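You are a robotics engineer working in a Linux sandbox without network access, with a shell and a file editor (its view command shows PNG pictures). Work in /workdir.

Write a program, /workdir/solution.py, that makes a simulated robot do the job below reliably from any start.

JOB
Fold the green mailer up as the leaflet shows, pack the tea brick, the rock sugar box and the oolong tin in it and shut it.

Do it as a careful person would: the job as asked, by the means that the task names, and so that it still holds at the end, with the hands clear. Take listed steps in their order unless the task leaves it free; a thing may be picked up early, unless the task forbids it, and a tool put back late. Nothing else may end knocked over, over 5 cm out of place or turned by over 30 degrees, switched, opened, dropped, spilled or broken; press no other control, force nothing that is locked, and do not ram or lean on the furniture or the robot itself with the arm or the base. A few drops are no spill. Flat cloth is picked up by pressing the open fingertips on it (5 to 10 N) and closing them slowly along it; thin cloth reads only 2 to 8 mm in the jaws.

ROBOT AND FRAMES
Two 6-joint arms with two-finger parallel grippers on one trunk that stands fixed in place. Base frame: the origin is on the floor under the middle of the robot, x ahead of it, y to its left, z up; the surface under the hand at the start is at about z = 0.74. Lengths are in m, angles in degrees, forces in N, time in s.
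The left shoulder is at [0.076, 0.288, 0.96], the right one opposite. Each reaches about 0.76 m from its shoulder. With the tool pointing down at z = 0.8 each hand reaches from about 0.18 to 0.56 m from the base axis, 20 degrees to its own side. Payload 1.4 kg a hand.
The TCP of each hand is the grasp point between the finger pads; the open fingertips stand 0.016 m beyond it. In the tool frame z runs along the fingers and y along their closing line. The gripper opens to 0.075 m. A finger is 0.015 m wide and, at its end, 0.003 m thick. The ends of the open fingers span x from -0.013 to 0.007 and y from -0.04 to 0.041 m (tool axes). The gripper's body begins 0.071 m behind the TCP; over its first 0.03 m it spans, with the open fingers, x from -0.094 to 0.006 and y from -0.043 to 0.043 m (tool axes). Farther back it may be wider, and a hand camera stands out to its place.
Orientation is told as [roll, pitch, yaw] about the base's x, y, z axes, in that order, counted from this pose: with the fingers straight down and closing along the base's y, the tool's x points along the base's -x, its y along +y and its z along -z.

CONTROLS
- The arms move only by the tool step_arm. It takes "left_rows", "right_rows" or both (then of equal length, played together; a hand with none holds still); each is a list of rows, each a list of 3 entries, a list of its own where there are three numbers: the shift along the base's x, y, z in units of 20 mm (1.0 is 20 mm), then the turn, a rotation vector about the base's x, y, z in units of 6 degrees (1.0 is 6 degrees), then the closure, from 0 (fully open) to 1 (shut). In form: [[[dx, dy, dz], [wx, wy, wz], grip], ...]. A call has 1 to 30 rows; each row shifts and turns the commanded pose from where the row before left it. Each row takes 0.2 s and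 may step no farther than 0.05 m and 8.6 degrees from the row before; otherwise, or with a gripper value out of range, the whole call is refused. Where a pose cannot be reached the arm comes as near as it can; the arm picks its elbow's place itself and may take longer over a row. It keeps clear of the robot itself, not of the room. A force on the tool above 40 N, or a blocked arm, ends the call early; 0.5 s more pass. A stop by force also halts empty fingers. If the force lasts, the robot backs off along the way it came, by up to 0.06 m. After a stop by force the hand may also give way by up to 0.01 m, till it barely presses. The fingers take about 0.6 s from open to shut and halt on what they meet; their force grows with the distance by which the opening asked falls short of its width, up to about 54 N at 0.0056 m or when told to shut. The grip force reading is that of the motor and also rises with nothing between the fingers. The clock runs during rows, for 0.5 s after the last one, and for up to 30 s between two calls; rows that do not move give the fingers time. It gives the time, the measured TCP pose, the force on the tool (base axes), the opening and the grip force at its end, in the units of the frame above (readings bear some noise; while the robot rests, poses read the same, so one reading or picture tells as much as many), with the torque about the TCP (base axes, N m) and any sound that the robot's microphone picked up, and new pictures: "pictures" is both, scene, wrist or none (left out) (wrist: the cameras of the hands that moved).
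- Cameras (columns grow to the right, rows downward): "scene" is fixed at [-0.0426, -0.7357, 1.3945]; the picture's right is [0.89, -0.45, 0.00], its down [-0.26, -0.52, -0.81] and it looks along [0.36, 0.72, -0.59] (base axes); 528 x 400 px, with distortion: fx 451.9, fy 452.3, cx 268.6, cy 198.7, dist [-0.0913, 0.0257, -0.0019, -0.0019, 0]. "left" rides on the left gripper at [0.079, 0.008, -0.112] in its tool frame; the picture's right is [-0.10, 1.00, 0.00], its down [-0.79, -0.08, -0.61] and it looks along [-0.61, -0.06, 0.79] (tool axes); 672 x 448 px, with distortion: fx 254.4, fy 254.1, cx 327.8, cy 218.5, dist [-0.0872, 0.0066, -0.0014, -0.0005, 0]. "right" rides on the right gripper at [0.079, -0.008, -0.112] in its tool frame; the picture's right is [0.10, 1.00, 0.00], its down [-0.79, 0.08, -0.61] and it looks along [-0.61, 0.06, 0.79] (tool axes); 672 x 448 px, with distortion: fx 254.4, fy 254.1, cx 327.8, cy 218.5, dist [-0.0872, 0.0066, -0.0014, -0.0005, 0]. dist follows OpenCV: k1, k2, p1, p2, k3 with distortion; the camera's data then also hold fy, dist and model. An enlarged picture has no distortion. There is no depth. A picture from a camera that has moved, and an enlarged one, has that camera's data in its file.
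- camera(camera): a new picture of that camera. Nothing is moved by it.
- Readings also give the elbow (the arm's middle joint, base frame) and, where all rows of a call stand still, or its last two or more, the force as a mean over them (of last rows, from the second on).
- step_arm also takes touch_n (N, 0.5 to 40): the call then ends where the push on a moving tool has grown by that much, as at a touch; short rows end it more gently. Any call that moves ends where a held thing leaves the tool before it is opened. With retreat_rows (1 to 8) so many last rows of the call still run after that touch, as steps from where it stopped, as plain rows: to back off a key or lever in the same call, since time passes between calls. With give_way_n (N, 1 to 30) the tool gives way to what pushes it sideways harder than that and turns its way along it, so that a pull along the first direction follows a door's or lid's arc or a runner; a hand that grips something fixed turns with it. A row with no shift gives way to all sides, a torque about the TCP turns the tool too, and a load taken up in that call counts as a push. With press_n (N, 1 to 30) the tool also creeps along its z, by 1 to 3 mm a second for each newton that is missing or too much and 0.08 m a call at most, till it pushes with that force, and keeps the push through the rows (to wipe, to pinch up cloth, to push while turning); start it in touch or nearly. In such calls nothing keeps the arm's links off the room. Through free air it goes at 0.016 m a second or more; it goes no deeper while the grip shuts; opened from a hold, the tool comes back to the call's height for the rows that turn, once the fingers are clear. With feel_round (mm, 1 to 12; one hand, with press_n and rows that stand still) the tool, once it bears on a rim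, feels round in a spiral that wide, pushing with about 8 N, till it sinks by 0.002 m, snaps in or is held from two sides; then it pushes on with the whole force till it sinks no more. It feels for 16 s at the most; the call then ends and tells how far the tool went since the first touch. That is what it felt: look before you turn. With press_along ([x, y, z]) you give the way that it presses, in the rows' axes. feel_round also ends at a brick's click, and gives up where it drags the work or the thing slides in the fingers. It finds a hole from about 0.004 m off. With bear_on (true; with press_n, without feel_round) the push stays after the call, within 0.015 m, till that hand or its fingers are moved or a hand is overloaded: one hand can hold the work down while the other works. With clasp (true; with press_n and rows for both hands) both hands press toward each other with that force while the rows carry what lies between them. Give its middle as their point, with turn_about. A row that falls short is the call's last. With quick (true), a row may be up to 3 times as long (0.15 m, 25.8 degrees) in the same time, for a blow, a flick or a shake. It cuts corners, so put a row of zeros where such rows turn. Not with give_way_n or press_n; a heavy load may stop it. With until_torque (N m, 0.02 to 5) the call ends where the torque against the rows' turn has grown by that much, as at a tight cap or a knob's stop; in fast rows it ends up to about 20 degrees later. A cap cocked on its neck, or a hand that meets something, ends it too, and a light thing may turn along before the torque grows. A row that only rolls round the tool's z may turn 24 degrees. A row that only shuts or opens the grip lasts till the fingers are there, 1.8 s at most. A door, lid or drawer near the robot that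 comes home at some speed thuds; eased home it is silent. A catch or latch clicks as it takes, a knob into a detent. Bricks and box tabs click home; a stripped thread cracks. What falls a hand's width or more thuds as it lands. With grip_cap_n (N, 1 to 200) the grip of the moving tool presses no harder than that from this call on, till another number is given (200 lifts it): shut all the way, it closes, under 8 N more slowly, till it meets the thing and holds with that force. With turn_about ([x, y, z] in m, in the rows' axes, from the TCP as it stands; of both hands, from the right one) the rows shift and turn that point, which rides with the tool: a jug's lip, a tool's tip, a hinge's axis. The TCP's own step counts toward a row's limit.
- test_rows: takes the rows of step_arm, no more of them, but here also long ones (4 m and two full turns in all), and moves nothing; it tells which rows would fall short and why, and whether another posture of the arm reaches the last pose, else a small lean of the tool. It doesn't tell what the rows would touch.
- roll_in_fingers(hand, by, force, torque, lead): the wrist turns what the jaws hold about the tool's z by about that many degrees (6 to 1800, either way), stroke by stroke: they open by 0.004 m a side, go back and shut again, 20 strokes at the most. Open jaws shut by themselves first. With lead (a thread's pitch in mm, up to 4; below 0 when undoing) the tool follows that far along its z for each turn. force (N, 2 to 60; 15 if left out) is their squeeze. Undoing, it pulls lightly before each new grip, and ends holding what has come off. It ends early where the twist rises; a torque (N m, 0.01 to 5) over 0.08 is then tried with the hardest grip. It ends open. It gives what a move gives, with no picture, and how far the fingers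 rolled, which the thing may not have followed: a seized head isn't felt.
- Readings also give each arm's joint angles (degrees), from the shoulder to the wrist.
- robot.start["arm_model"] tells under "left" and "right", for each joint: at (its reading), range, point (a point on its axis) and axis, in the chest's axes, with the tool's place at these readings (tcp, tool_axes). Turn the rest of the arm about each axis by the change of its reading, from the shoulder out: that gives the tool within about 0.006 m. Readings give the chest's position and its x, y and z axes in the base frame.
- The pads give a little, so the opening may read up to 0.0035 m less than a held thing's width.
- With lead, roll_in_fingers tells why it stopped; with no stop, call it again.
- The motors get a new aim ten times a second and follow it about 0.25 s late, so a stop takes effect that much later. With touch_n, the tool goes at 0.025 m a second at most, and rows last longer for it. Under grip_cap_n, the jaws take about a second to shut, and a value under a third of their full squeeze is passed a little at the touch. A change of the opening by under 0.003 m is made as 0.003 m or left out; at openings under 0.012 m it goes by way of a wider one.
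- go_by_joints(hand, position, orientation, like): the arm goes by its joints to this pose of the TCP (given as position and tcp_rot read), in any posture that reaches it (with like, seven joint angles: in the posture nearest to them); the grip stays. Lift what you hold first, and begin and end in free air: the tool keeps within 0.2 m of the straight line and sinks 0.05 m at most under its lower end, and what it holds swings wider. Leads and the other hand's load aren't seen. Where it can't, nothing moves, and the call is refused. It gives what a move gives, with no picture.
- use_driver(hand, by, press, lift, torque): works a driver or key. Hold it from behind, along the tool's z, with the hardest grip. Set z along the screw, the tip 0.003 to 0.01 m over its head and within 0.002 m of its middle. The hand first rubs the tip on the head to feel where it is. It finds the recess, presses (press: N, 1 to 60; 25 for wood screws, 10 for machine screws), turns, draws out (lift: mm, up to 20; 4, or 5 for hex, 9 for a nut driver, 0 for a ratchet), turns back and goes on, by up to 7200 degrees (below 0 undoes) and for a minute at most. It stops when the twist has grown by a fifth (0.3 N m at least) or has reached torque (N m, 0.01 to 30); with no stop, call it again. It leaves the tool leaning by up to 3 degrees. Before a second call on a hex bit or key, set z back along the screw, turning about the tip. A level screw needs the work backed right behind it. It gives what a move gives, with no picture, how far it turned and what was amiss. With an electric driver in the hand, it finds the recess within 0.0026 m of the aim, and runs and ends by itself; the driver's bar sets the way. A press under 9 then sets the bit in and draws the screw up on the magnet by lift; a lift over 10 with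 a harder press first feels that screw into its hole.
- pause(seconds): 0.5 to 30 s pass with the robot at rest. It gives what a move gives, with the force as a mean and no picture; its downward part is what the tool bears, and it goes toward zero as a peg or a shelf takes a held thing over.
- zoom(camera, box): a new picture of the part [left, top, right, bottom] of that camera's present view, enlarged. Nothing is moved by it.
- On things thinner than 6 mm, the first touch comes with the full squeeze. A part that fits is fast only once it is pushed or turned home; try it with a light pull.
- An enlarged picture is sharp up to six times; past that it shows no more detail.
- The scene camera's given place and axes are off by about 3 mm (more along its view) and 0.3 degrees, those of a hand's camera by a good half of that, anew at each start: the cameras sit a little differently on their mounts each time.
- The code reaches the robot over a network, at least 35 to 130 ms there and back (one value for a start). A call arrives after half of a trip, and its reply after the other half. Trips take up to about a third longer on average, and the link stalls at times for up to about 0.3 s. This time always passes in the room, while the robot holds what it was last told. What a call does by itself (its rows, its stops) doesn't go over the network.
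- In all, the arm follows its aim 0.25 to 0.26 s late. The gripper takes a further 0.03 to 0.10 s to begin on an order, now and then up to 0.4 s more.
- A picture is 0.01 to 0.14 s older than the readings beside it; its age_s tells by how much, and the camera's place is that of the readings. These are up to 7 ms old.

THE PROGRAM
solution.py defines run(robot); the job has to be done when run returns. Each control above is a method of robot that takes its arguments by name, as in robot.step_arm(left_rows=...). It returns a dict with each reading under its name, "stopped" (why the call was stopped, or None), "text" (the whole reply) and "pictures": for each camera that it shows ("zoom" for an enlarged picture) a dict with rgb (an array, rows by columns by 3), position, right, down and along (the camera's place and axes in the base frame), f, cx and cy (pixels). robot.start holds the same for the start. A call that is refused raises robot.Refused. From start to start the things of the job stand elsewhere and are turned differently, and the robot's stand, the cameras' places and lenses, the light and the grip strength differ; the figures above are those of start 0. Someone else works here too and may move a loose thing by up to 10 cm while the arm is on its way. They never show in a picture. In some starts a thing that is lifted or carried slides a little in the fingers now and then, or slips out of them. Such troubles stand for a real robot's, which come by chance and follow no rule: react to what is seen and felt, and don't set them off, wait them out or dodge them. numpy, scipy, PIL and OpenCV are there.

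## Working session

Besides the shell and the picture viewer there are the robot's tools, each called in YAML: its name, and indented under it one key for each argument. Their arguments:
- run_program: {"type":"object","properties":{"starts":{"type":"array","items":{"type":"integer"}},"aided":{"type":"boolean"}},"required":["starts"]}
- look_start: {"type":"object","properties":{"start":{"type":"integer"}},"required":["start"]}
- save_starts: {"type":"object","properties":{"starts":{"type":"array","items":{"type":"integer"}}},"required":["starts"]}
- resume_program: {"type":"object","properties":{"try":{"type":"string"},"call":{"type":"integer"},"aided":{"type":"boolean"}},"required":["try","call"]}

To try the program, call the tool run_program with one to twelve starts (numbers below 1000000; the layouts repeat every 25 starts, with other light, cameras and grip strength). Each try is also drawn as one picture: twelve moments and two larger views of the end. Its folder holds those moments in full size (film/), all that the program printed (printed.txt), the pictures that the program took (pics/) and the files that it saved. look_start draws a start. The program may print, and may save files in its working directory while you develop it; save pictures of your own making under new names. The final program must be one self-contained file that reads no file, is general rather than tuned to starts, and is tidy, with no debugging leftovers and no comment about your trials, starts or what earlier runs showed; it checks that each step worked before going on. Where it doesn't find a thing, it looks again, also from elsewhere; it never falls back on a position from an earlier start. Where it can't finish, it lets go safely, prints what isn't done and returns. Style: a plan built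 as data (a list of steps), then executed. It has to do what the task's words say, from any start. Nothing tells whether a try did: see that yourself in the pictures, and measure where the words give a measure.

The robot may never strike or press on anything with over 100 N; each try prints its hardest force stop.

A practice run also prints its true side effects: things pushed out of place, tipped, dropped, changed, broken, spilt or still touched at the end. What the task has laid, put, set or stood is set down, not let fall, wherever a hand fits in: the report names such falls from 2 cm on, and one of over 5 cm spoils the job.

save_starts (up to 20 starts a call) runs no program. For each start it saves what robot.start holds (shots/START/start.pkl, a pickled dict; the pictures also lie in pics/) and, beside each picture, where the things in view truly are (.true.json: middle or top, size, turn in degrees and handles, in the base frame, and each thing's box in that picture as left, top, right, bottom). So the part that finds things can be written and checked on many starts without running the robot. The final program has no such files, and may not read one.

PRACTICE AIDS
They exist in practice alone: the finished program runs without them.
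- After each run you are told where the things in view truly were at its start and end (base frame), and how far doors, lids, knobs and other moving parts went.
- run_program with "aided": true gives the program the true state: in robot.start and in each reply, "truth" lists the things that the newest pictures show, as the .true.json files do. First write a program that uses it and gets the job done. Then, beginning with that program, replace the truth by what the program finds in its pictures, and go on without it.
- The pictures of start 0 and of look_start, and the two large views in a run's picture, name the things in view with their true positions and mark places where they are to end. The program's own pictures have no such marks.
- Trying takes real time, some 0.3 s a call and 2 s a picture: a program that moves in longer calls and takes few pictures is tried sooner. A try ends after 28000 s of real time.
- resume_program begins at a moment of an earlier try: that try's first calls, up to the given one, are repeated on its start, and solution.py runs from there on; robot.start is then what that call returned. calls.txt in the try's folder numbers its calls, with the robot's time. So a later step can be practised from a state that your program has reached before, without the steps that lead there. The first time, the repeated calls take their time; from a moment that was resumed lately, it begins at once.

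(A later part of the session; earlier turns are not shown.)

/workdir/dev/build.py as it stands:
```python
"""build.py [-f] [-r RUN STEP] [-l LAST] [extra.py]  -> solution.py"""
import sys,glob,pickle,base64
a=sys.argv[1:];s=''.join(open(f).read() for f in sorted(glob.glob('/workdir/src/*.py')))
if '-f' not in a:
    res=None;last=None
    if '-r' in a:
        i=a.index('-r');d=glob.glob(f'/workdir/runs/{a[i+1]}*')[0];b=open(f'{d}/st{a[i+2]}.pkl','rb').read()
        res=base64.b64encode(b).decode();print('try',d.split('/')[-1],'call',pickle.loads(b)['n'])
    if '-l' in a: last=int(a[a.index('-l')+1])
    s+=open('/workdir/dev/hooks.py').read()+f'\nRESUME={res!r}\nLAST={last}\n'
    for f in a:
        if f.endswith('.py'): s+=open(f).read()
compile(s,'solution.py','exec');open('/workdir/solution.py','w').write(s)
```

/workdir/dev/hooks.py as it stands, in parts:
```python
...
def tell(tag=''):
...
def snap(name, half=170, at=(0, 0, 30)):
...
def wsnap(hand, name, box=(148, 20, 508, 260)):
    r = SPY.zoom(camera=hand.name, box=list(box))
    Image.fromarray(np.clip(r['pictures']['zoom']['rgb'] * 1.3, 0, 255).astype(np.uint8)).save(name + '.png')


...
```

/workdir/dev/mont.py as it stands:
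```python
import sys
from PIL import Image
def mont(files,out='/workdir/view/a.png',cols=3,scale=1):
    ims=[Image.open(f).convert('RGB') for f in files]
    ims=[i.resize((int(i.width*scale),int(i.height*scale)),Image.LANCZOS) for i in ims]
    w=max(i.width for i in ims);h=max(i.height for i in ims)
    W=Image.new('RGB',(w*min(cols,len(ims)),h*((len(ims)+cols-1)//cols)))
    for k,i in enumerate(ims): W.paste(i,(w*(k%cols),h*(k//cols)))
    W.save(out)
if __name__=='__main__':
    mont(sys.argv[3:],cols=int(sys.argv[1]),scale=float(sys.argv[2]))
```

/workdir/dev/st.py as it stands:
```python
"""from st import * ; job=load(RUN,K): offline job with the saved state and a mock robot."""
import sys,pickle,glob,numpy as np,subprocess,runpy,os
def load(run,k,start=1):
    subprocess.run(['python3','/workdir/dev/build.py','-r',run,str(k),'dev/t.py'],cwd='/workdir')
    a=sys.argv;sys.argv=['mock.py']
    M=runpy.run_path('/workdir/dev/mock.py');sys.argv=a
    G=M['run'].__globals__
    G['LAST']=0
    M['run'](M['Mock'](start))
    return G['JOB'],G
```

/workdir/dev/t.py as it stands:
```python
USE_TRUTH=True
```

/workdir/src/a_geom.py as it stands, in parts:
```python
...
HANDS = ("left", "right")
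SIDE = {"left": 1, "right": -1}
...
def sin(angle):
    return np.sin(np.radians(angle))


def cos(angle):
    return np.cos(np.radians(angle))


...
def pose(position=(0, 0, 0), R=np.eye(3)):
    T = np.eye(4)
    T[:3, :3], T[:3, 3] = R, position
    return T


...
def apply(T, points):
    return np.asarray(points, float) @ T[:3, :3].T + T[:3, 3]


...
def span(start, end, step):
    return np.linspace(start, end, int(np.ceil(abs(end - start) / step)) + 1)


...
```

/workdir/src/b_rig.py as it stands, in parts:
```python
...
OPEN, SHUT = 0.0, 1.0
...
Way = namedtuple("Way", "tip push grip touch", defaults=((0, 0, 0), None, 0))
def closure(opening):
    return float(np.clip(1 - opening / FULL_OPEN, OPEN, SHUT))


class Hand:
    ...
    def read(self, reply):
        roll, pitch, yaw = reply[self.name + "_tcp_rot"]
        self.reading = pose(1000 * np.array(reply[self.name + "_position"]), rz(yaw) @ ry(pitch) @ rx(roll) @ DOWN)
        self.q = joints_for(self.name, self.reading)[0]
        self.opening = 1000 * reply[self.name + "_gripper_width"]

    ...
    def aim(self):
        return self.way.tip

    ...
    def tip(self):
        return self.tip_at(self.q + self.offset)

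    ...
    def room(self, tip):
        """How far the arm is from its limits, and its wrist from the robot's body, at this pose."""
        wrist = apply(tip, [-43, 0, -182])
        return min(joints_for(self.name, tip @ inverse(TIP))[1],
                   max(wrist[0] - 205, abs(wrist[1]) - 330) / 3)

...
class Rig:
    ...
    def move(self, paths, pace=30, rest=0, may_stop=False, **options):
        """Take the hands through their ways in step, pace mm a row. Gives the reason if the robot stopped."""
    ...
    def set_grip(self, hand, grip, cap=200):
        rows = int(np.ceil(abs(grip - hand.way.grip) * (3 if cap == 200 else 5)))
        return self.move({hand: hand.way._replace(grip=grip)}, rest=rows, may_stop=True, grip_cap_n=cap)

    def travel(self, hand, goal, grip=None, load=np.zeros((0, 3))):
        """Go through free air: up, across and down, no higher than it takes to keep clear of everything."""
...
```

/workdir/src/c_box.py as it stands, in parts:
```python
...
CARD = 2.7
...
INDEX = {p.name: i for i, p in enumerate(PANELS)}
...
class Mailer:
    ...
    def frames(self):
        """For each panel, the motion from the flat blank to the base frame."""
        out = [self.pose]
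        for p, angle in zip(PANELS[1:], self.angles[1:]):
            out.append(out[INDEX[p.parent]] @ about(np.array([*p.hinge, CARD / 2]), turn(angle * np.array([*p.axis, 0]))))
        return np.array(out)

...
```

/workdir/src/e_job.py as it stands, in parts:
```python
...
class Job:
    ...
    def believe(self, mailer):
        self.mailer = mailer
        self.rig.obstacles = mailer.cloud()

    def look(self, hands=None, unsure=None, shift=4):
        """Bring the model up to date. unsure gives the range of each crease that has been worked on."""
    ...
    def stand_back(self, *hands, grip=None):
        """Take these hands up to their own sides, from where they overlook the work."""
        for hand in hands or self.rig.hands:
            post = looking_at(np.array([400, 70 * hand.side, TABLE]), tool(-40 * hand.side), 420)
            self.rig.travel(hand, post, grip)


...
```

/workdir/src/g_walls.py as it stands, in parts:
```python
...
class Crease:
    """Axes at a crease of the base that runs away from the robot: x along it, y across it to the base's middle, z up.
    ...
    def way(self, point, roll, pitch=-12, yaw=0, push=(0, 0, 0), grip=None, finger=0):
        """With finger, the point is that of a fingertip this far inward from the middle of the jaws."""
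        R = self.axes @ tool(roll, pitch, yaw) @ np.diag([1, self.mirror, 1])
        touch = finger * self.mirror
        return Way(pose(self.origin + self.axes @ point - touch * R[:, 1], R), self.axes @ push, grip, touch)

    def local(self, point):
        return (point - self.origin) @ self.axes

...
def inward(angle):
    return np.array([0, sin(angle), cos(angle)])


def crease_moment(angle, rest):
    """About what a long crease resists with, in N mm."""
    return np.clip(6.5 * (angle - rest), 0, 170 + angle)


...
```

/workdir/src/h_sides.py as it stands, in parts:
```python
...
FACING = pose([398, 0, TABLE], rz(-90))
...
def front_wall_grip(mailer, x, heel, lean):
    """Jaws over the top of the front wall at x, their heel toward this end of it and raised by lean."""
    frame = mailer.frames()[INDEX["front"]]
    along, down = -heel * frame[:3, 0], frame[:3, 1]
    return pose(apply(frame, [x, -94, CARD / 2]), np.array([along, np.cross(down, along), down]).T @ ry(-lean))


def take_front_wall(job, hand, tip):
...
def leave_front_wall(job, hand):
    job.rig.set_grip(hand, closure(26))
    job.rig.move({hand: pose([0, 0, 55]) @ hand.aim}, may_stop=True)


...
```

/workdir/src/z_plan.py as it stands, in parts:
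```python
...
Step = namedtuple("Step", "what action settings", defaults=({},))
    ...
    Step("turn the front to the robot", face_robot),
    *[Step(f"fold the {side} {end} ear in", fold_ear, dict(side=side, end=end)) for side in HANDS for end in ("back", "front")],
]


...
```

resume_program:
  try: "032_start1"
  call: 157
  aided: true

```text
start 1: the program ran to its end; ended at 689 s after 135 calls; force stops 0; side effects: none; picture: runs/033_start1/film.png
truly, at the start (base frame, m): green mailer middle [0.44, -0.079, 0.741], turned 1.0 degrees; tea brick middle [0.369, -0.382, 0.749], turned -7.0 degrees; green mailer inside top [0.44, -0.075, 0.743], turned 1.0 degrees; rock sugar box middle [0.478, -0.285, 0.75], turned -161.0 degrees; oolong tin middle [0.355, 0.316, 0.75], turned 75.0 degrees; green mailer left front ear middle [0.32, -0.167, 0.741], turned to -0.0 degrees (shut 90.0, open 0.0); green mailer left back ear middle [0.318, 0.006, 0.741], turned to 0.0 degrees (shut 90.0, open 0.0); green mailer left lid wing middle [0.33, 0.096, 0.741], turned to 0.0 degrees (shut 90.0, open 0.0); green mailer front wall middle [0.441, -0.167, 0.741], turned to 0.0 degrees (shut 90.0, open 0.0); green mailer left outer wall middle [0.313, -0.08, 0.741], turned to -0.0 degrees (shut 90.0, open 0.0); green mailer left wall top middle [0.28, -0.081, 0.741], turned to 0.0 degrees (shut 90.0, open 0.0); green mailer left inner wall middle [0.249, -0.081, 0.741], turned to 0.0 degrees (shut 90.0, open 0.0); green mailer back wall middle [0.439, 0.009, 0.741], turned to -0.0 degrees (shut 90.0, open 0.0); green mailer lid middle [0.438, 0.096, 0.741], turned to -0.0 degrees (shut 90.0, open 0.0); green mailer tuck flap middle [0.437, 0.178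, 0.741], turned to -0.0 degrees (shut 90.0, open 0.0); green mailer right front ear middle [0.562, -0.164, 0.741], turned to -0.0 degrees (shut 90.0, open 0.0)
truly, at the end (base frame, m): green mailer middle [0.412, 0.004, 0.741], turned -89.0 degrees; tea brick middle [0.369, -0.382, 0.749], turned -7.0 degrees; green mailer inside top [0.416, 0.004, 0.743], turned -89.0 degrees; rock sugar box middle [0.478, -0.285, 0.75], turned -161.0 degrees; oolong tin middle [0.355, 0.316, 0.75], turned 75.0 degrees; green mailer right inner wall middle [0.415, -0.187, 0.742], turned to -0.0 degrees (shut 90.0, open 0.0); green mailer left inner wall middle [0.409, 0.196, 0.742], turned to 0.0 degrees (shut 90.0, open 0.0); green mailer right front ear middle [0.373, -0.095, 0.775], turned to 82.6 degrees (shut 90.0, open 0.0); green mailer right wall top middle [0.414, -0.156, 0.742], turned to -0.0 degrees (shut 90.0, open 0.0); green mailer left front ear middle [0.37, 0.102, 0.775], turned to 81.6 degrees (shut 90.0, open 0.0); green mailer left wall top middle [0.41, 0.164, 0.742], turned to -0.0 degrees (shut 90.0, open 0.0); green mailer right lid wing middle [0.531, -0.102, 0.843], turned to 0.0 degrees (shut 90.0, open 0.0); green mailer left lid wing middle [0.528, 0.114, 0.843], turned to -0.3 degrees (shut 90.0, open 0.0); green mailer right back ear middle [0.464, -0.096, 0.778], turned to 77.5 degrees (shut 90.0, open 0.0); green mailer right outer wall middle [0.414, -0.123, 0.742], turned to 0.1 degrees (shut 90.0, open 0.0); green mailer left outer wall middle [0.41, 0.132, 0.742], turned to 0.0 degrees (shut 90.0, open 0.0)
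truly, parts that move: green mailer left front ear turns from 90 (shut) to 0 (open) degrees: -0 at the start, -50.7 to 155.3 on the way, 81.6 at the end; green mailer left back ear turns from 90 (shut) to 0 (open) degrees: 0 at the start, -16.9 to 147.3 on the way, 77.4 at the end; green mailer left lid wing turns from 90 (shut) to 0 (open) degrees: 0 at the start, -0.3 to 0.1 on the way, -0.3 at the end; green mailer front wall turns from 90 (shut) to 0 (open) degrees: 0 at the start, 0 to 152.8 on the way, 75.3 at the end; green mailer left outer wall turns from 90 (shut) to 0 (open) degrees: -0 at the start, -0 to 0.6 on the way, 0 at the end; green mailer left wall top turns from 90 (shut) to 0 (open) degrees: 0 at the start, 0 to 0 on the way, -0 at the end; green mailer left inner wall turns from 90 (shut) to 0 (open) degrees: 0 at the start, 0 to 0 on the way, 0 at the end; green mailer back wall turns from 90 (shut) to 0 (open) degrees: -0 at the start, -0 to 142.5 on the way, 60.4 at the end
#165 at 144 extra 0.0 T@421.0,-5.0,-7.0 t0 fr=139 ba=77 LFE=-8 LBE=-4 RFE=-8 RBE=-4 ~fl,LI,RT,RI,RG
#176 look s565 m0.07 d [-6.6 -9.6] -0.1 fr:72/73 LFE:-1/-1 RFE:-8/-1
#183 at 150 extra 0.0 T@421.0,-5.0,-7.0 t0 fr=145 ba=77 LFE=-23 LBE=-4 RFE=-23 RBE=-4 ~fl,LI,RT,RI,RG
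#184 at 153 extra 2.0 T@421.0,-5.0,-7.0 t0 fr=148 ba=77 LFE=-32 LBE=-4 RFE=-32 RBE=-4 ~fl,RBE,RT,RI,RG
#185 at 155 extra 3.3 T@421.0,-5.0,-7.0 t0 fr=150 ba=77 LFE=-40 LBE=-4 RFE=-40 RBE=-4 ~fl,RBE,RT,RI,RG
#196 look s559 m0.09 d [-7.  -9.1] -0.1 fr:85/88 LFE:-21/-23 RFE:-23/-23
#196 [7] stand the front wall up (2s) @414.0,-14.1,-7.1 fr=88 ba=77 LFE=-23 LBE=-4 RFE=-23 RBE=-4 | T@421.0,-5.0,-7.0 t0 fr=88 ba=77 LFE=-23 LBE=-4 RFE=-23 RBE=-4 ~LI,RW,RT,RI
#211 look s738 m0.13 d [-10.1  -7.1] -1.2 fr:85/86
#226 look s745 m0.09 d [-9.6 -6.5] -0.9 fr:83/84
#226 [8] turn the front to the robot (1s) @398.4,-1.5,-89.9 fr=84 ba=74 LFE=-23 LBE=-4 RFE=-23 RBE=-4 | T@408.0,5.0,-89.0 t0 fr=84 ba=74 LFE=-23 LBE=-4 RFE=-23 RBE=-4 ~fr,ba,li,fl,RBE
#233 peak T@408.0,5.0,-89.0 t0 fr=84 ba=63 LFE=-23 LBE=147 RFE=-23 RBE=-4 ~fl,RBE,RT,RI,RG
#242 look s704 m0.08 d [-10.   -7.2] -0.9 ba:62/63 LBE:76/78
#242 [9] fold the left back ear in (1s) @399.0,-1.2,-89.9 fr=84 ba=63 LFE=-23 LBE=78 RFE=-23 RBE=-4 | T@409.0,6.0,-89.0 t0 fr=84 ba=63 LFE=-23 LBE=78 RFE=-23 RBE=-4 ~fr,ba,li,fl,RBE
#250 peak T@409.0,6.0,-89.0 t0 fr=77 ba=63 LFE=155 LBE=78 RFE=-23 RBE=-4 ~li,fl,LG,RI,RG
#259 look s687 m0.10 d [-9.1 -7.2] -1.0 fr:77/77 LFE:80/82
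#259 [10] fold the left front ear in (1s) @399.9,-0.2,-90.0 fr=77 ba=63 LFE=82 LBE=78 RFE=-23 RBE=-4 | T@409.0,7.0,-89.0 t0 fr=77 ba=63 LFE=82 LBE=78 RFE=-23 RBE=-4 ~fr,ba,li,fl,RBE
#267 peak T@410.0,6.0,-89.0 t0 fr=77 ba=60 LFE=82 LBE=77 RFE=-23 RBE=147 ~fl,LT,LI,LG,RI
#276 look s685 m0.11 d [-9.9 -7. ] -0.9 ba:61/60 RBE:77/78
#276 [11] fold the right back ear in (1s) @401.1,-1.0,-89.9 fr=77 ba=60 LFE=82 LBE=77 RFE=-23 RBE=78 | T@411.0,6.0,-89.0 t0 fr=77 ba=60 LFE=82 LBE=77 RFE=-23 RBE=78 ~fr,ba,li,fl,RW
#283 peak T@411.0,5.0,-89.0 t0 fr=75 ba=60 LFE=82 LBE=77 RFE=157 RBE=78 ~li,fl,LI,LG,RG
#292 look s681 m0.09 d [-10.1  -6.8] -0.9 fr:75/75 RFE:81/83
#292 [12] fold the right front ear in (1s) @401.9,-2.8,-89.9 fr=75 ba=60 LFE=82 LBE=77 RFE=83 RBE=78 | T@412.0,4.0,-89.0 t0 fr=75 ba=60 LFE=82 LBE=77 RFE=83 RBE=78 ~fr,ba,li,fl,LBE
```

```bash
cd /workdir && python3 dev/mont.py 2 1 runs/033_start1/ear*.png
```

```text
(no output)
```

View /workdir/view/a.png

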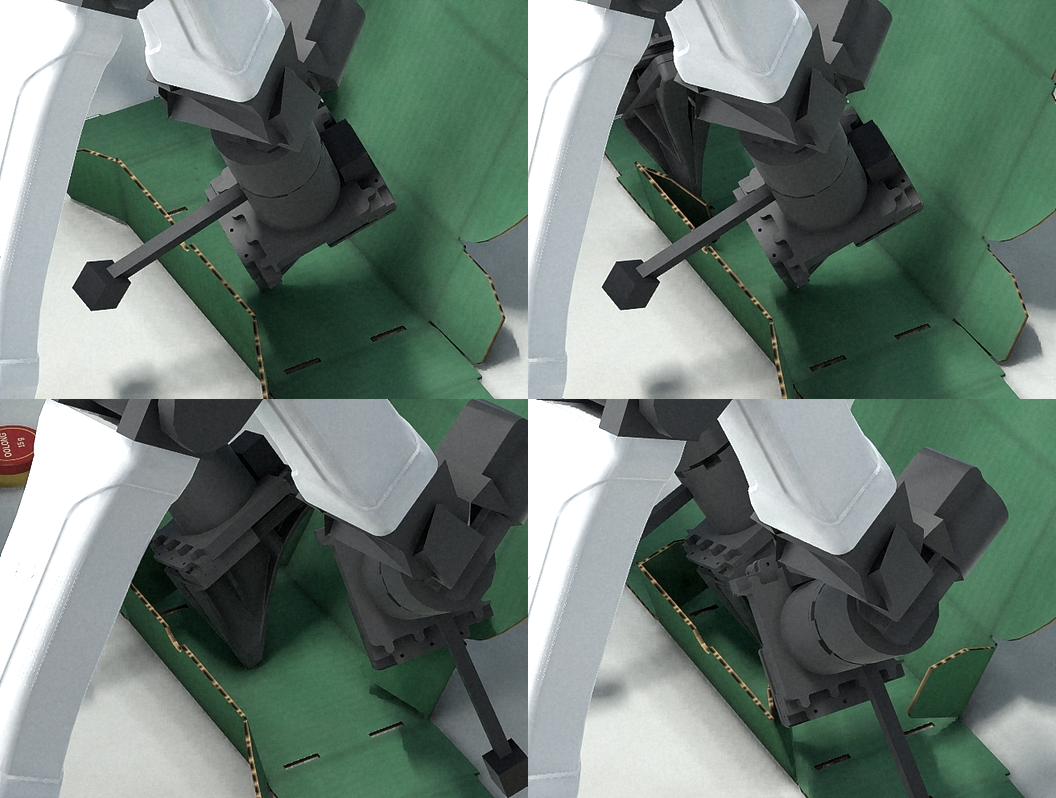

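View /workdir/runs/033_start1/film.png

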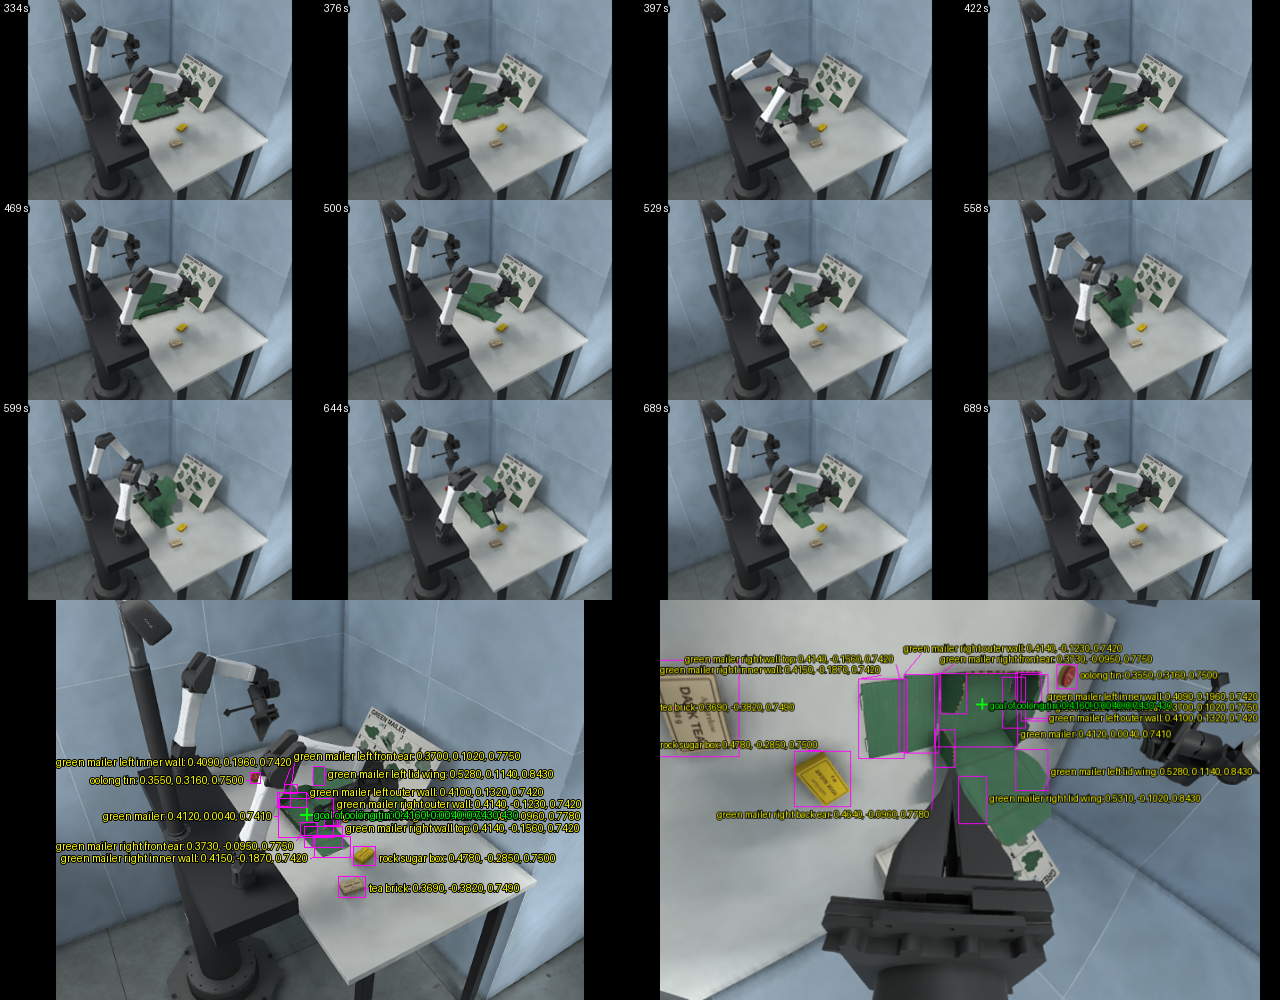

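```bash
cd /workdir
cat >> src/h_sides.py <<'EOF'
CHAIN_ALONG = -30


def on_chain(total):
    """Where a fingertip touches the inner wall when the side's three creases are folded by this much in all."""
    def along(angle):
        return np.array([0, -cos(angle), sin(angle)])

    outer, slope = min(0.75 * total, 90), max(total, 52)
    edge = [CHAIN_ALONG, 0, CARD / 2] + 58.6 * along(outer) + 6.4 * along((outer + total) / 2) + 61.3 * along(total)
    return edge - 22 * along(slope) - 2.5 * inward(slope)


def chain_force(total):
    outer = min(0.75 * total, 90)
    force = 0.6 * max(crease_moment(outer, 0) / 100, crease_moment((total - outer) / 2, 0) / 38)
    slant = np.clip(total - 180, 0, 40)
    return force / cos(slant) * inward(total - slant)


def roll_side(job, attempt, side):
    rig, crease = job.rig, Crease(job, f"{side} wall")
    hand, helper = crease.hand, crease.helper

    def rolled(total, opening=0):
        return crease.way(on_chain(total), np.interp(total, [60, 125, 190], [48, 22, 0]), -15, push=chain_force(total),
                          grip=closure(opening), finger=opening / 2)

    rig.travel(hand, crease.way([CHAIN_ALONG, -150, 30], 48, -15).tip, SHUT)
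    hold = front_wall_grip(job.mailer, 26 * SIDE[side], -SIDE[side], 40)
    take_front_wall(job, helper, hold)
    upright = copy.deepcopy(job.mailer)
    upright["front"] = 88
    held = front_wall_grip(upright, 26 * SIDE[side], -SIDE[side], 40)
    rig.move({helper: Way(pose([0, 0, 42]) @ hold, (0, 0, 0.5))}, pace=15)
    under = rolled(12)._replace(push=np.zeros(3))
    rig.move({hand: [pose(crease.axes @ [0, -25, 2]) @ under.tip, under]}, pace=12, rest=1)
    tell('under'); snap(f'under{SPY.n}', 260, (0, 0, 30))
    rig.move({helper: [hold, Way(held, (0, 0, -12))]}, pace=10, rest=1)
    tell('down')
    for a, b in ((12, 60), (60, 125)):
        rig.move({hand: [rolled(total) for total in span(a, b, 7)]}, pace=16, rest=1)
        tell('to %d %s' % (b, crease.local(hand.tip[:3, 3] - hand.aim[:3, 3] + crease.origin)))
    wsnap(hand, f'w{SPY.n}')
    rig.move({hand: [rolled(125, opening) for opening in span(0, 54, 9)]}, pace=16, rest=1)
    tell('open')
    for a, b in ((125, 180), (180, 225), (225, 250)):
        rig.move({hand: [rolled(total, on_chain(total)[1] + np.interp(total, [125, 175, 205], [30, 12, 3])) for total in span(a, b, 6)]}, pace=16, rest=1)
        tell('to %d %s %.0f' % (b, crease.local(hand.tip[:3, 3] - hand.aim[:3, 3] + crease.origin), hand.opening))
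        wsnap(hand, f'w{SPY.n}')
    home = crease.way([CHAIN_ALONG, 3.2, 21], 0, -15, push=[0, 0, -8], grip=SHUT)
    rig.move({hand: home}, pace=3, rest=3, grip_cap_n=12)
    tell('shut %.1f' % hand.opening)
    wsnap(hand, f'w{SPY.n}')
    rig.move({hand: home._replace(push=np.array([0, 0, -20]))}, rest=2)
    tell('down %.1f' % hand.opening)
    rig.move({hand: home._replace(push=np.array([0, 0, -20]))}, rest=3, grip_cap_n=40)
    tell('hard %.1f' % hand.opening)
    wsnap(hand, f'w{SPY.n}')
    rig.move({hand: home.tip})
    rig.set_grip(hand, closure(34))
    tell('open')
    wsnap(hand, f'w{SPY.n}')
    rig.move({hand: hand.aim @ pose([0, 0, -60]), helper: held})
    leave_front_wall(job, helper)
    for name in ("wall", "top", "inner"):
        job.mailer[f"{side} {name}"] = 90
    job.believe(job.mailer)
    job.stand_back()
    job.look(unsure={"front": (65, 100), "back": (55, 100)}, shift=8)


EOF
python3 - <<'EOF'
s=open('/workdir/src/z_plan.py').read()
s=s.replace("""for end in ("back", "front")],
""","""for end in ("back", "front")],
    *[Step(f"roll the {side} side wall over", roll_side, dict(side=side)) for side in HANDS[::-1]],
""")
open('/workdir/src/z_plan.py','w').write(s)
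EOF
python3 dev/build.py -r 033 13 dev/t.py && python3 dev/mock.py 1 | cut -c1-150;python3 dev/build.py -r 033 13 -l 14 dev/t.py
```

```text
try 033_start1 call 292
#302 under T@412.0,4.0,-89.0 t0 fr=75 ba=60 LFE=82 LBE=77 RFE=83 RBE=78 ~
#305 down T@412.0,4.0,-89.0 t0 fr=75 ba=60 LFE=82 LBE=77 RFE=83 RBE=78 ~
#306 to 60 [-1.7  3.6  3.3] T@412.0,4.0,-89.0 t0 fr=75 ba=60 LFE=82 LBE=77 RFE=83 RBE=78 ~
#307 to 125 [-1.8  4.3 -2.3] T@412.0,4.0,-89.0 t0 fr=75 ba=60 LFE=82 LBE=77 RFE=83 RBE=78 ~
#309 open T@412.0,4.0,-89.0 t0 fr=75 ba=60 LFE=82 LBE=77 RFE=83 RBE=78 ~
#310 to 180 [ -8.4  -8.2 -10.9] 54 T@412.0,4.0,-89.0 t0 fr=75 ba=60 LFE=82 LBE=77 RFE=83 RBE=78 ~
#312 to 225 [-13.6 -14.5 -15.6] 38 T@412.0,4.0,-89.0 t0 fr=75 ba=60 LFE=82 LBE=77 RFE=83 RBE=78 ~
#314 to 250 [-17.7 -26.7 -16.1] 25 T@412.0,4.0,-89.0 t0 fr=75 ba=60 LFE=82 LBE=77 RFE=83 RBE=78 ~
#316 shut 2.0 T@412.0,4.0,-89.0 t0 fr=75 ba=60 LFE=82 LBE=77 RFE=83 RBE=78 ~
#318 down 2.0 T@412.0,4.0,-89.0 t0 fr=75 ba=60 LFE=82 LBE=77 RFE=83 RBE=78 ~
#319 hard 2.0 T@412.0,4.0,-89.0 t0 fr=75 ba=60 LFE=82 LBE=77 RFE=83 RBE=78 ~
#322 open T@412.0,4.0,-89.0 t0 fr=75 ba=60 LFE=82 LBE=77 RFE=83 RBE=78 ~
#328 [13] roll the right side wall over (1s) @401.9,-2.8,-89.9 fr=75 ba=60 LFE=82 LBE=77 RFE=83 RBE=78 RW=90 RT=90 RI=90 | T@412.0,4.0,-89.0 t0 fr=75 
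#337 under T@412.0,4.0,-89.0 t0 fr=75 ba=60 LFE=82 LBE=77 RFE=83 RBE=78 ~
#339 down T@412.0,4.0,-89.0 t0 fr=75 ba=60 LFE=82 LBE=77 RFE=83 RBE=78 ~
#340 to 60 [-1.1  5.1  6.5] T@412.0,4.0,-89.0 t0 fr=75 ba=60 LFE=82 LBE=77 RFE=83 RBE=78 ~
#341 to 125 [-0.7  6.1  0.9] T@412.0,4.0,-89.0 t0 fr=75 ba=60 LFE=82 LBE=77 RFE=83 RBE=78 ~
#343 open T@412.0,4.0,-89.0 t0 fr=75 ba=60 LFE=82 LBE=77 RFE=83 RBE=78 ~
#344 to 180 [-7.2 -6.6 -7.9] 54 T@412.0,4.0,-89.0 t0 fr=75 ba=60 LFE=82 LBE=77 RFE=83 RBE=78 ~
#346 to 225 [-12.2 -13.  -12.7] 38 T@412.0,4.0,-89.0 t0 fr=75 ba=60 LFE=82 LBE=77 RFE=83 RBE=78 ~
#348 to 250 [-16.3 -25.5 -13.2] 25 T@412.0,4.0,-89.0 t0 fr=75 ba=60 LFE=82 LBE=77 RFE=83 RBE=78 ~
#350 shut 2.0 T@412.0,4.0,-89.0 t0 fr=75 ba=60 LFE=82 LBE=77 RFE=83 RBE=78 ~
#352 down 2.0 T@412.0,4.0,-89.0 t0 fr=75 ba=60 LFE=82 LBE=77 RFE=83 RBE=78 ~
#353 hard 2.0 T@412.0,4.0,-89.0 t0 fr=75 ba=60 LFE=82 LBE=77 RFE=83 RBE=78 ~
#356 open T@412.0,4.0,-89.0 t0 fr=75 ba=60 LFE=82 LBE=77 RFE=83 RBE=78 ~
#362 [14] roll the left side wall over (1s) @401.9,-2.8,-89.9 fr=75 ba=60 LFE=82 LBE=77 LW=90 LT=90 LI=90 RFE=83 RBE=78 RW=90 RT=90 RI=90 | T@412.0,4.
rows 422 pics 1
try 033_start1 call 292
```

resume_program:
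  try: "033_start1"
  call: 292
  aided: true

```text
start 1: the program ran to its end; ended at 751 s after 37 calls; force stops 0; side effects: none; picture: runs/034_start1/film.png
truly, at the start (base frame, m): green mailer middle [0.44, -0.079, 0.741], turned 1.0 degrees; tea brick middle [0.369, -0.382, 0.749], turned -7.0 degrees; green mailer inside top [0.44, -0.075, 0.743], turned 1.0 degrees; rock sugar box middle [0.478, -0.285, 0.75], turned -161.0 degrees; oolong tin middle [0.355, 0.316, 0.75], turned 75.0 degrees; green mailer left front ear middle [0.32, -0.167, 0.741], turned to -0.0 degrees (shut 90.0, open 0.0); green mailer left back ear middle [0.318, 0.006, 0.741], turned to 0.0 degrees (shut 90.0, open 0.0); green mailer left lid wing middle [0.33, 0.096, 0.741], turned to 0.0 degrees (shut 90.0, open 0.0); green mailer front wall middle [0.441, -0.167, 0.741], turned to 0.0 degrees (shut 90.0, open 0.0); green mailer left outer wall middle [0.313, -0.08, 0.741], turned to -0.0 degrees (shut 90.0, open 0.0); green mailer left wall top middle [0.28, -0.081, 0.741], turned to 0.0 degrees (shut 90.0, open 0.0); green mailer left inner wall middle [0.249, -0.081, 0.741], turned to 0.0 degrees (shut 90.0, open 0.0); green mailer back wall middle [0.439, 0.009, 0.741], turned to -0.0 degrees (shut 90.0, open 0.0); green mailer lid middle [0.438, 0.096, 0.741], turned to -0.0 degrees (shut 90.0, open 0.0); green mailer tuck flap middle [0.437, 0.178, 0.741], turned to -0.0 degrees (shut 90.0, open 0.0); green mailer right front ear middle [0.562, -0.164, 0.741], turned to -0.0 degrees (shut 90.0, open 0.0)
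truly, at the end (base frame, m): green mailer middle [0.407, 0.003, 0.741], turned -90.0 degrees; tea brick middle [0.369, -0.382, 0.749], turned -7.0 degrees; green mailer inside top [0.411, 0.003, 0.743], turned -90.0 degrees; rock sugar box middle [0.478, -0.285, 0.75], turned -161.0 degrees; oolong tin middle [0.355, 0.316, 0.75], turned 75.0 degrees; green mailer right inner wall middle [0.406, -0.113, 0.814], turned to 61.4 degrees (shut 90.0, open 0.0); green mailer right wall top middle [0.405, -0.133, 0.79], turned to 22.1 degrees (shut 90.0, open 0.0); green mailer left inner wall middle [0.408, 0.194, 0.742], turned to 0.0 degrees (shut 90.0, open 0.0); green mailer right lid wing middle [0.518, -0.107, 0.845], turned to 0.0 degrees (shut 90.0, open 0.0); green mailer right outer wall middle [0.406, -0.114, 0.764], turned to 51.7 degrees (shut 90.0, open 0.0); green mailer left wall top middle [0.408, 0.162, 0.742], turned to -0.0 degrees (shut 90.0, open 0.0); green mailer right front ear middle [0.372, -0.094, 0.77], turned to 85.5 degrees (shut 90.0, open 0.0); green mailer left lid wing middle [0.52, 0.11, 0.845], turned to -0.3 degrees (shut 90.0, open 0.0); green mailer left front ear middle [0.373, 0.102, 0.77], turned to 81.6 degrees (shut 90.0, open 0.0); green mailer right back ear middle [0.455, -0.098, 0.778], turned to 77.5 degrees (shut 90.0, open 0.0); green mailer left outer wall middle [0.408, 0.13, 0.742], turned to 0.6 degrees (shut 90.0, open 0.0)
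truly, parts that move: green mailer left front ear turns from 90 (shut) to 0 (open) degrees: -0 at the start, -50.7 to 155.3 on the way, 81.6 at the end; green mailer left back ear turns from 90 (shut) to 0 (open) degrees: 0 at the start, -3.9 to 147.3 on the way, 77.4 at the end; green mailer left lid wing turns from 90 (shut) to 0 (open) degrees: 0 at the start, -0.3 to 0.1 on the way, -0.3 at the end; green mailer front wall turns from 90 (shut) to 0 (open) degrees: 0 at the start, 0 to 152.8 on the way, 88.4 at the end; green mailer left outer wall turns from 90 (shut) to 0 (open) degrees: -0 at the start, -0 to 0.6 on the way, 0.6 at the end; green mailer left wall top turns from 90 (shut) to 0 (open) degrees: 0 at the start, 0 to 0 on the way, -0 at the end; green mailer left inner wall turns from 90 (shut) to 0 (open) degrees: 0 at the start, 0 to 0 on the way, 0 at the end; green mailer back wall turns from 90 (shut) to 0 (open) degrees: -0 at the start, -0 to 77.3 on the way, 62.9 at the end
#300 under T@405.0,5.0,-89.0 t20 fr=56 ba=61 LFE=82 LBE=77 RFE=82 RBE=78 ~li,fl,LI,LG,RG
#303 down T@409.0,4.0,-89.0 t0 fr=89 ba=61 LFE=82 LBE=77 RFE=82 RBE=78 RW=6 RT=3 RI=3 ~li,fl,LI,LG,RG
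#304 to 60 [-0.1  0.  -0.2] T@409.0,4.0,-89.0 t0 fr=89 ba=61 LFE=82 LBE=77 RFE=85 RBE=78 RW=44 RT=9 RI=8 ~li,fl,LI,LG,RG
#305 to 125 [ 1.5 -2.5 -0.5] T@409.0,4.0,-89.0 t0 fr=89 ba=61 LFE=82 LBE=77 RFE=90 RBE=92 RW=90 RT=16 RI=13 ~li,fl,LI,LG,RG
#307 open T@409.0,4.0,-89.0 t0 fr=89 ba=61 LFE=82 LBE=77 RFE=90 RBE=94 RW=90 RT=26 RI=12 ~li,fl,LI,LG,RG
#308 to 180 [ 1.2  3.2 -1. ] 56 T@409.0,4.0,-89.0 t0 fr=89 ba=61 LFE=82 LBE=77 RFE=90 RBE=96 RW=90 RT=41 RI=49 ~li,fl,LI,LG,RG
#310 to 225 [ 1.5  1.7 14.5] 39 T@409.0,4.0,-89.0 t0 fr=89 ba=62 LFE=82 LBE=77 RFE=93 RBE=92 RW=90 RT=13 RI=100 ~li,fl,LI,LG,RG
#312 to 250 [ 1.7  5.1 24.5] 33 T@409.0,4.0,-89.0 t0 fr=89 ba=62 LFE=82 LBE=77 RFE=90 RBE=90 RW=90 RT=8 RI=107 ~li,fl,LI,LG,RG
#314 shut 33.9 T@409.0,4.0,-89.0 t0 fr=89 ba=62 LFE=82 LBE=77 RFE=90 RBE=91 RW=90 RT=10 RI=104 ~li,fl,LI,LG,RG
#316 down 33.9 T@409.0,4.0,-89.0 t0 fr=89 ba=62 LFE=82 LBE=77 RFE=90 RBE=91 RW=90 RT=11 RI=104 ~li,fl,LI,LG,RG
#317 hard 33.3 T@409.0,4.0,-89.0 t0 fr=89 ba=62 LFE=82 LBE=77 RFE=90 RBE=90 RW=90 RT=9 RI=106 ~li,fl,LI,LG,RG
#320 open T@409.0,4.0,-89.0 t0 fr=89 ba=63 LFE=82 LBE=77 RFE=90 RBE=90 RW=90 RT=12 RI=103 ~li,fl,LI,LG,RG
#329 look s651 m0.23 d [-10.7  -9.5] -0.9 fr:86/88 ba:64/63 RFE:81/86 RW:91/52 RT:91/22 RI:90/61
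#329 [13] roll the right side wall over (2s) @396.3,-6.5,-90.9 fr=88 ba=63 LFE=82 LBE=77 RFE=86 RBE=78 RW=52 RT=22 RI=61 | T@407.0,3.0,-90.0 t0 fr=88 ba=63 LFE=82 LBE=77 RFE=86 RBE=78 RW=52 RT=22 RI=61 ~fr,ba,li,fl,LBE
```

```bash
cd /workdir && python3 dev/mont.py 3 0.7 runs/034_start1/under*.png runs/034_start1/w3*.png; ls runs/034_start1
```

```text
calls.txt
film
film.png
look329.pkl
pics
printed.txt
solution.py
st14.pkl
under300.png
w305.png
w308.png
w310.png
w312.png
w314.png
w317.png
w320.png
```

View /workdir/view/a.png

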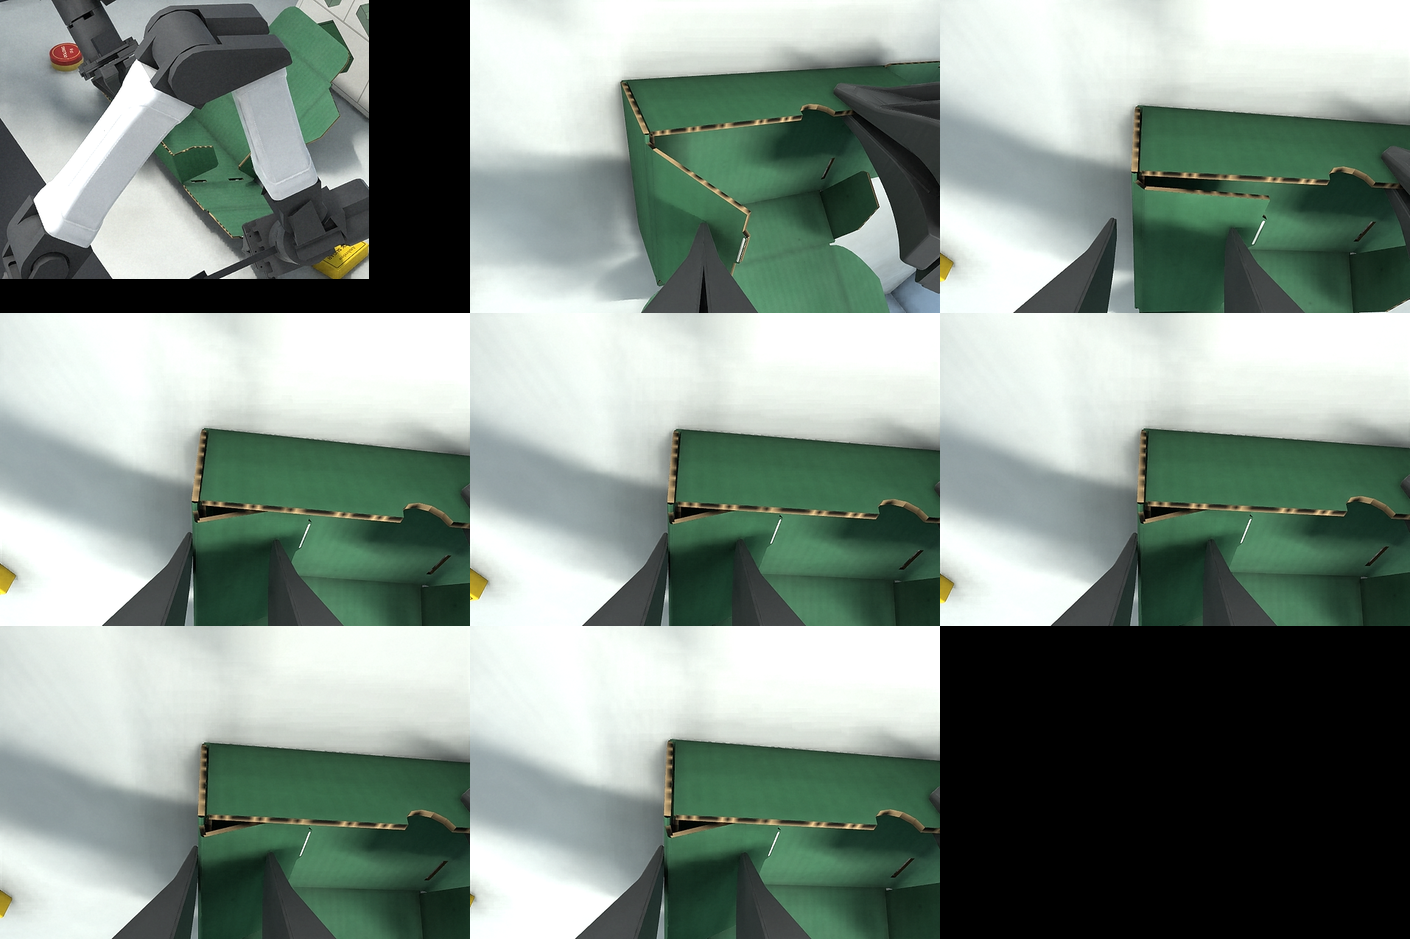

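```bash
cd /workdir
cat > dev/clr.py <<'EOF'
"""Signed clearance between gripper and card panels (dev)."""
import numpy as np
from scipy.spatial import ConvexHull
class Clear:
    def __init__(s,G):
        s.G=G;g=np.mgrid[-224:225:2.5,-117:285:2.5].reshape(2,-1).T;k=G['panel_at'](g)
        s.flat,s.k=g[k>=0],k[k>=0];s.cache={}
    def card(s,m):
        F=m.frames()[s.k];return np.einsum('nij,nj->ni',F[:,:3,:2],s.flat)+F[:,:3,2]*1.35+F[:,:3,3]
    def parts(s,opening):
        G=s.G;o=round(opening)
        if o not in s.cache:
            P=[j for p in G['FINGER'] for j in G['jaws'](p,o)]+G['PALM'];s.cache[o]=(P,[np.unique(np.round(ConvexHull(p).equations,5),axis=0) for p in P])
        return s.cache[o]
    def __call__(s,m,tip,opening=0,skip=(),pts=None):
        G=s.G;P,E=s.parts(opening);p=G['apply'](G['inverse'](tip),s.card(m) if pts is None else pts)
        d=np.array([(p@e[:,:3].T+e[:,3]).max(1) for e in E])-1.35
        out={}
        for i,pn in enumerate(G['PANELS']):
            if pn.name not in skip:
                dd=d[:,s.k==i];j=dd.min(1).argmin();out[pn.name]=(dd[j].min(),'ffFFPMC'[j])
        if 'table' not in skip: out['table']=(min(G['apply'](tip,q)[:,2].min() for q in P[2:])-740,'t')
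        return out
    def show(s,o,lim=8): return ' '.join(f'{n}:{v:.0f}{c}' for n,(v,c) in sorted(o.items(),key=lambda x:x[1][0]) if v<lim)
    def pair(s,a,oa,b,ob):
        G=s.G;Pa,_=s.parts(oa);_,Eb=s.parts(ob)
        p=G['apply'](G['inverse'](b)@a,np.vstack([G['filled'](q) for q in Pa]))
        return min((p@e[:,:3].T+e[:,3]).max(1).min() for e in Eb), np.linalg.norm(G['apply'](a,[-43,0,-136])-G['apply'](b,[-43,0,-136]))
EOF
cat > /tmp/d2.py <<'EOF'
import sys;sys.path.insert(0,'/workdir/dev')
from st import *;from clr import Clear
job,G=load('033',9);globals().update({k:v for k,v in G.items() if not k.startswith('__')})
C=Clear(G);m=job.mailer;m['back']=m['front']=91;m.pose=FACING
side='right';c=Crease(job,'right wall')
hold=c.way([-8,108,1],-22,-24).tip
print('holder',C.show(C(m,hold,0,['base']),20))
for end in ('back','front'):
  name=f'{side} {end} ear'
  for ang in (-55,-25,0,30,60,90,120,150):
    m[name]=ang;pts=C.card(m);F=m.frames()[INDEX[name]]
    p=apply(F,[-138*SIDE[side],84 if end=='back' else -84,-5])
    res=[]
    for roll,pitch,yaw in product((30,40,50),(-30,-20,-10,0,10),(90,110,130)):
        t=c.way(c.local(p),roll,pitch,yaw).tip
        if c.hand.room(t)<4: continue
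        o=C(m,t,0,[],pts);e=o.pop(name)[0];pr=C.pair(t,0,hold,0)
        res.append((round(min(min(v for v,_ in o.values()),pr[0],pr[1]-135,14)+min(e+2,0),1),roll,pitch,yaw))
    res.sort(reverse=True);print(end,ang,' '.join('%.0f:%d,%d,%d'%r for r in res[:9]))
  m[name]=80
EOF
python3 /tmp/d2.py
```

```text
try 033_start1 call 226
holder front:2P lid:6F left wing:6P left front ear:15P
back -55 6:30,10,90 6:50,10,90 6:40,10,90 -5:50,10,110 -5:50,-30,130 -7:50,0,90 -8:40,0,90 -8:30,0,90 -9:50,-20,130
back -25 10:50,-30,130 7:50,-20,130 5:50,10,90 5:40,-30,130 1:50,-30,110 1:50,-10,130 -2:30,-30,130 -2:50,0,90 -2:40,-20,130
back 0 12:50,-10,130 12:50,-30,130 12:40,-30,130 12:50,-30,110 11:50,-20,130 10:40,-20,130 9:40,-30,110 8:30,-30,130 6:50,-20,110
back 30 12:40,-30,130 11:30,-20,130 11:40,-20,130 11:40,-10,130 11:30,-30,110 11:50,-30,130 10:50,-20,90 10:50,-10,130 10:50,-20,130
back 60 12:50,-20,90 12:50,-10,130 12:30,-20,130 11:50,-10,110 11:40,-10,130 11:40,-10,110 11:40,-20,130 11:50,-20,130 11:30,-30,110
back 90 13:40,-20,130 13:30,-20,130 12:40,-10,130 12:40,-20,110 12:50,-20,130 12:50,-20,90 12:40,-10,110 12:40,-20,90 12:50,-10,130
back 120 14:30,-20,130 13:30,-20,110 12:30,-20,90 12:40,-20,90 12:40,-20,110 12:50,-10,110 11:40,-20,130 11:50,-20,110 11:50,-10,130
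back 150 11:30,-30,90 11:40,-30,90 10:40,-20,130 10:30,-30,110 10:50,-20,110 10:30,-20,130 10:50,-20,130 10:40,-20,90 10:30,-20,90
front -55 12:30,-10,90 12:50,10,110 12:50,10,90 12:50,0,130 12:50,0,110 12:50,-10,130 12:40,10,90 12:40,0,130 12:50,-20,90
front -25 14:50,-20,90 14:40,-20,130 14:40,-20,90 14:40,-30,90 14:30,-20,130 14:30,-20,110 14:30,-20,90 14:30,-30,90 14:40,-20,110
front 0 14:50,0,90 14:50,-10,90 14:40,0,90 14:40,-10,110 14:40,-10,90 14:40,-20,90 14:40,-30,90 14:30,0,90 14:30,-10,130
front 30 14:40,0,90 14:30,10,110 14:30,-20,130 14:30,-30,130 14:30,-10,130 14:30,-10,90 14:50,0,90 14:40,-30,130 14:30,0,130
front 60 14:30,-20,130 14:50,0,90 14:40,0,90 13:30,-10,130 13:30,10,130 13:30,0,130 13:30,10,110 13:30,0,110 13:30,-10,110
front 90 13:50,0,90 13:40,0,90 13:40,-10,90 12:50,-10,90 12:50,10,110 12:40,-10,110 12:40,0,110 12:50,-20,90 12:40,-20,90
front 120 12:40,0,90 12:50,0,90 12:50,-10,90 12:40,-10,90 11:40,10,130 11:30,0,90 11:30,-10,90 10:50,-10,110 10:50,-20,90
front 150 14:30,10,90 13:40,10,90 11:50,0,90 11:40,0,90 11:50,10,90 10:50,10,110 10:40,10,110 10:30,0,90 8:30,10,110
```

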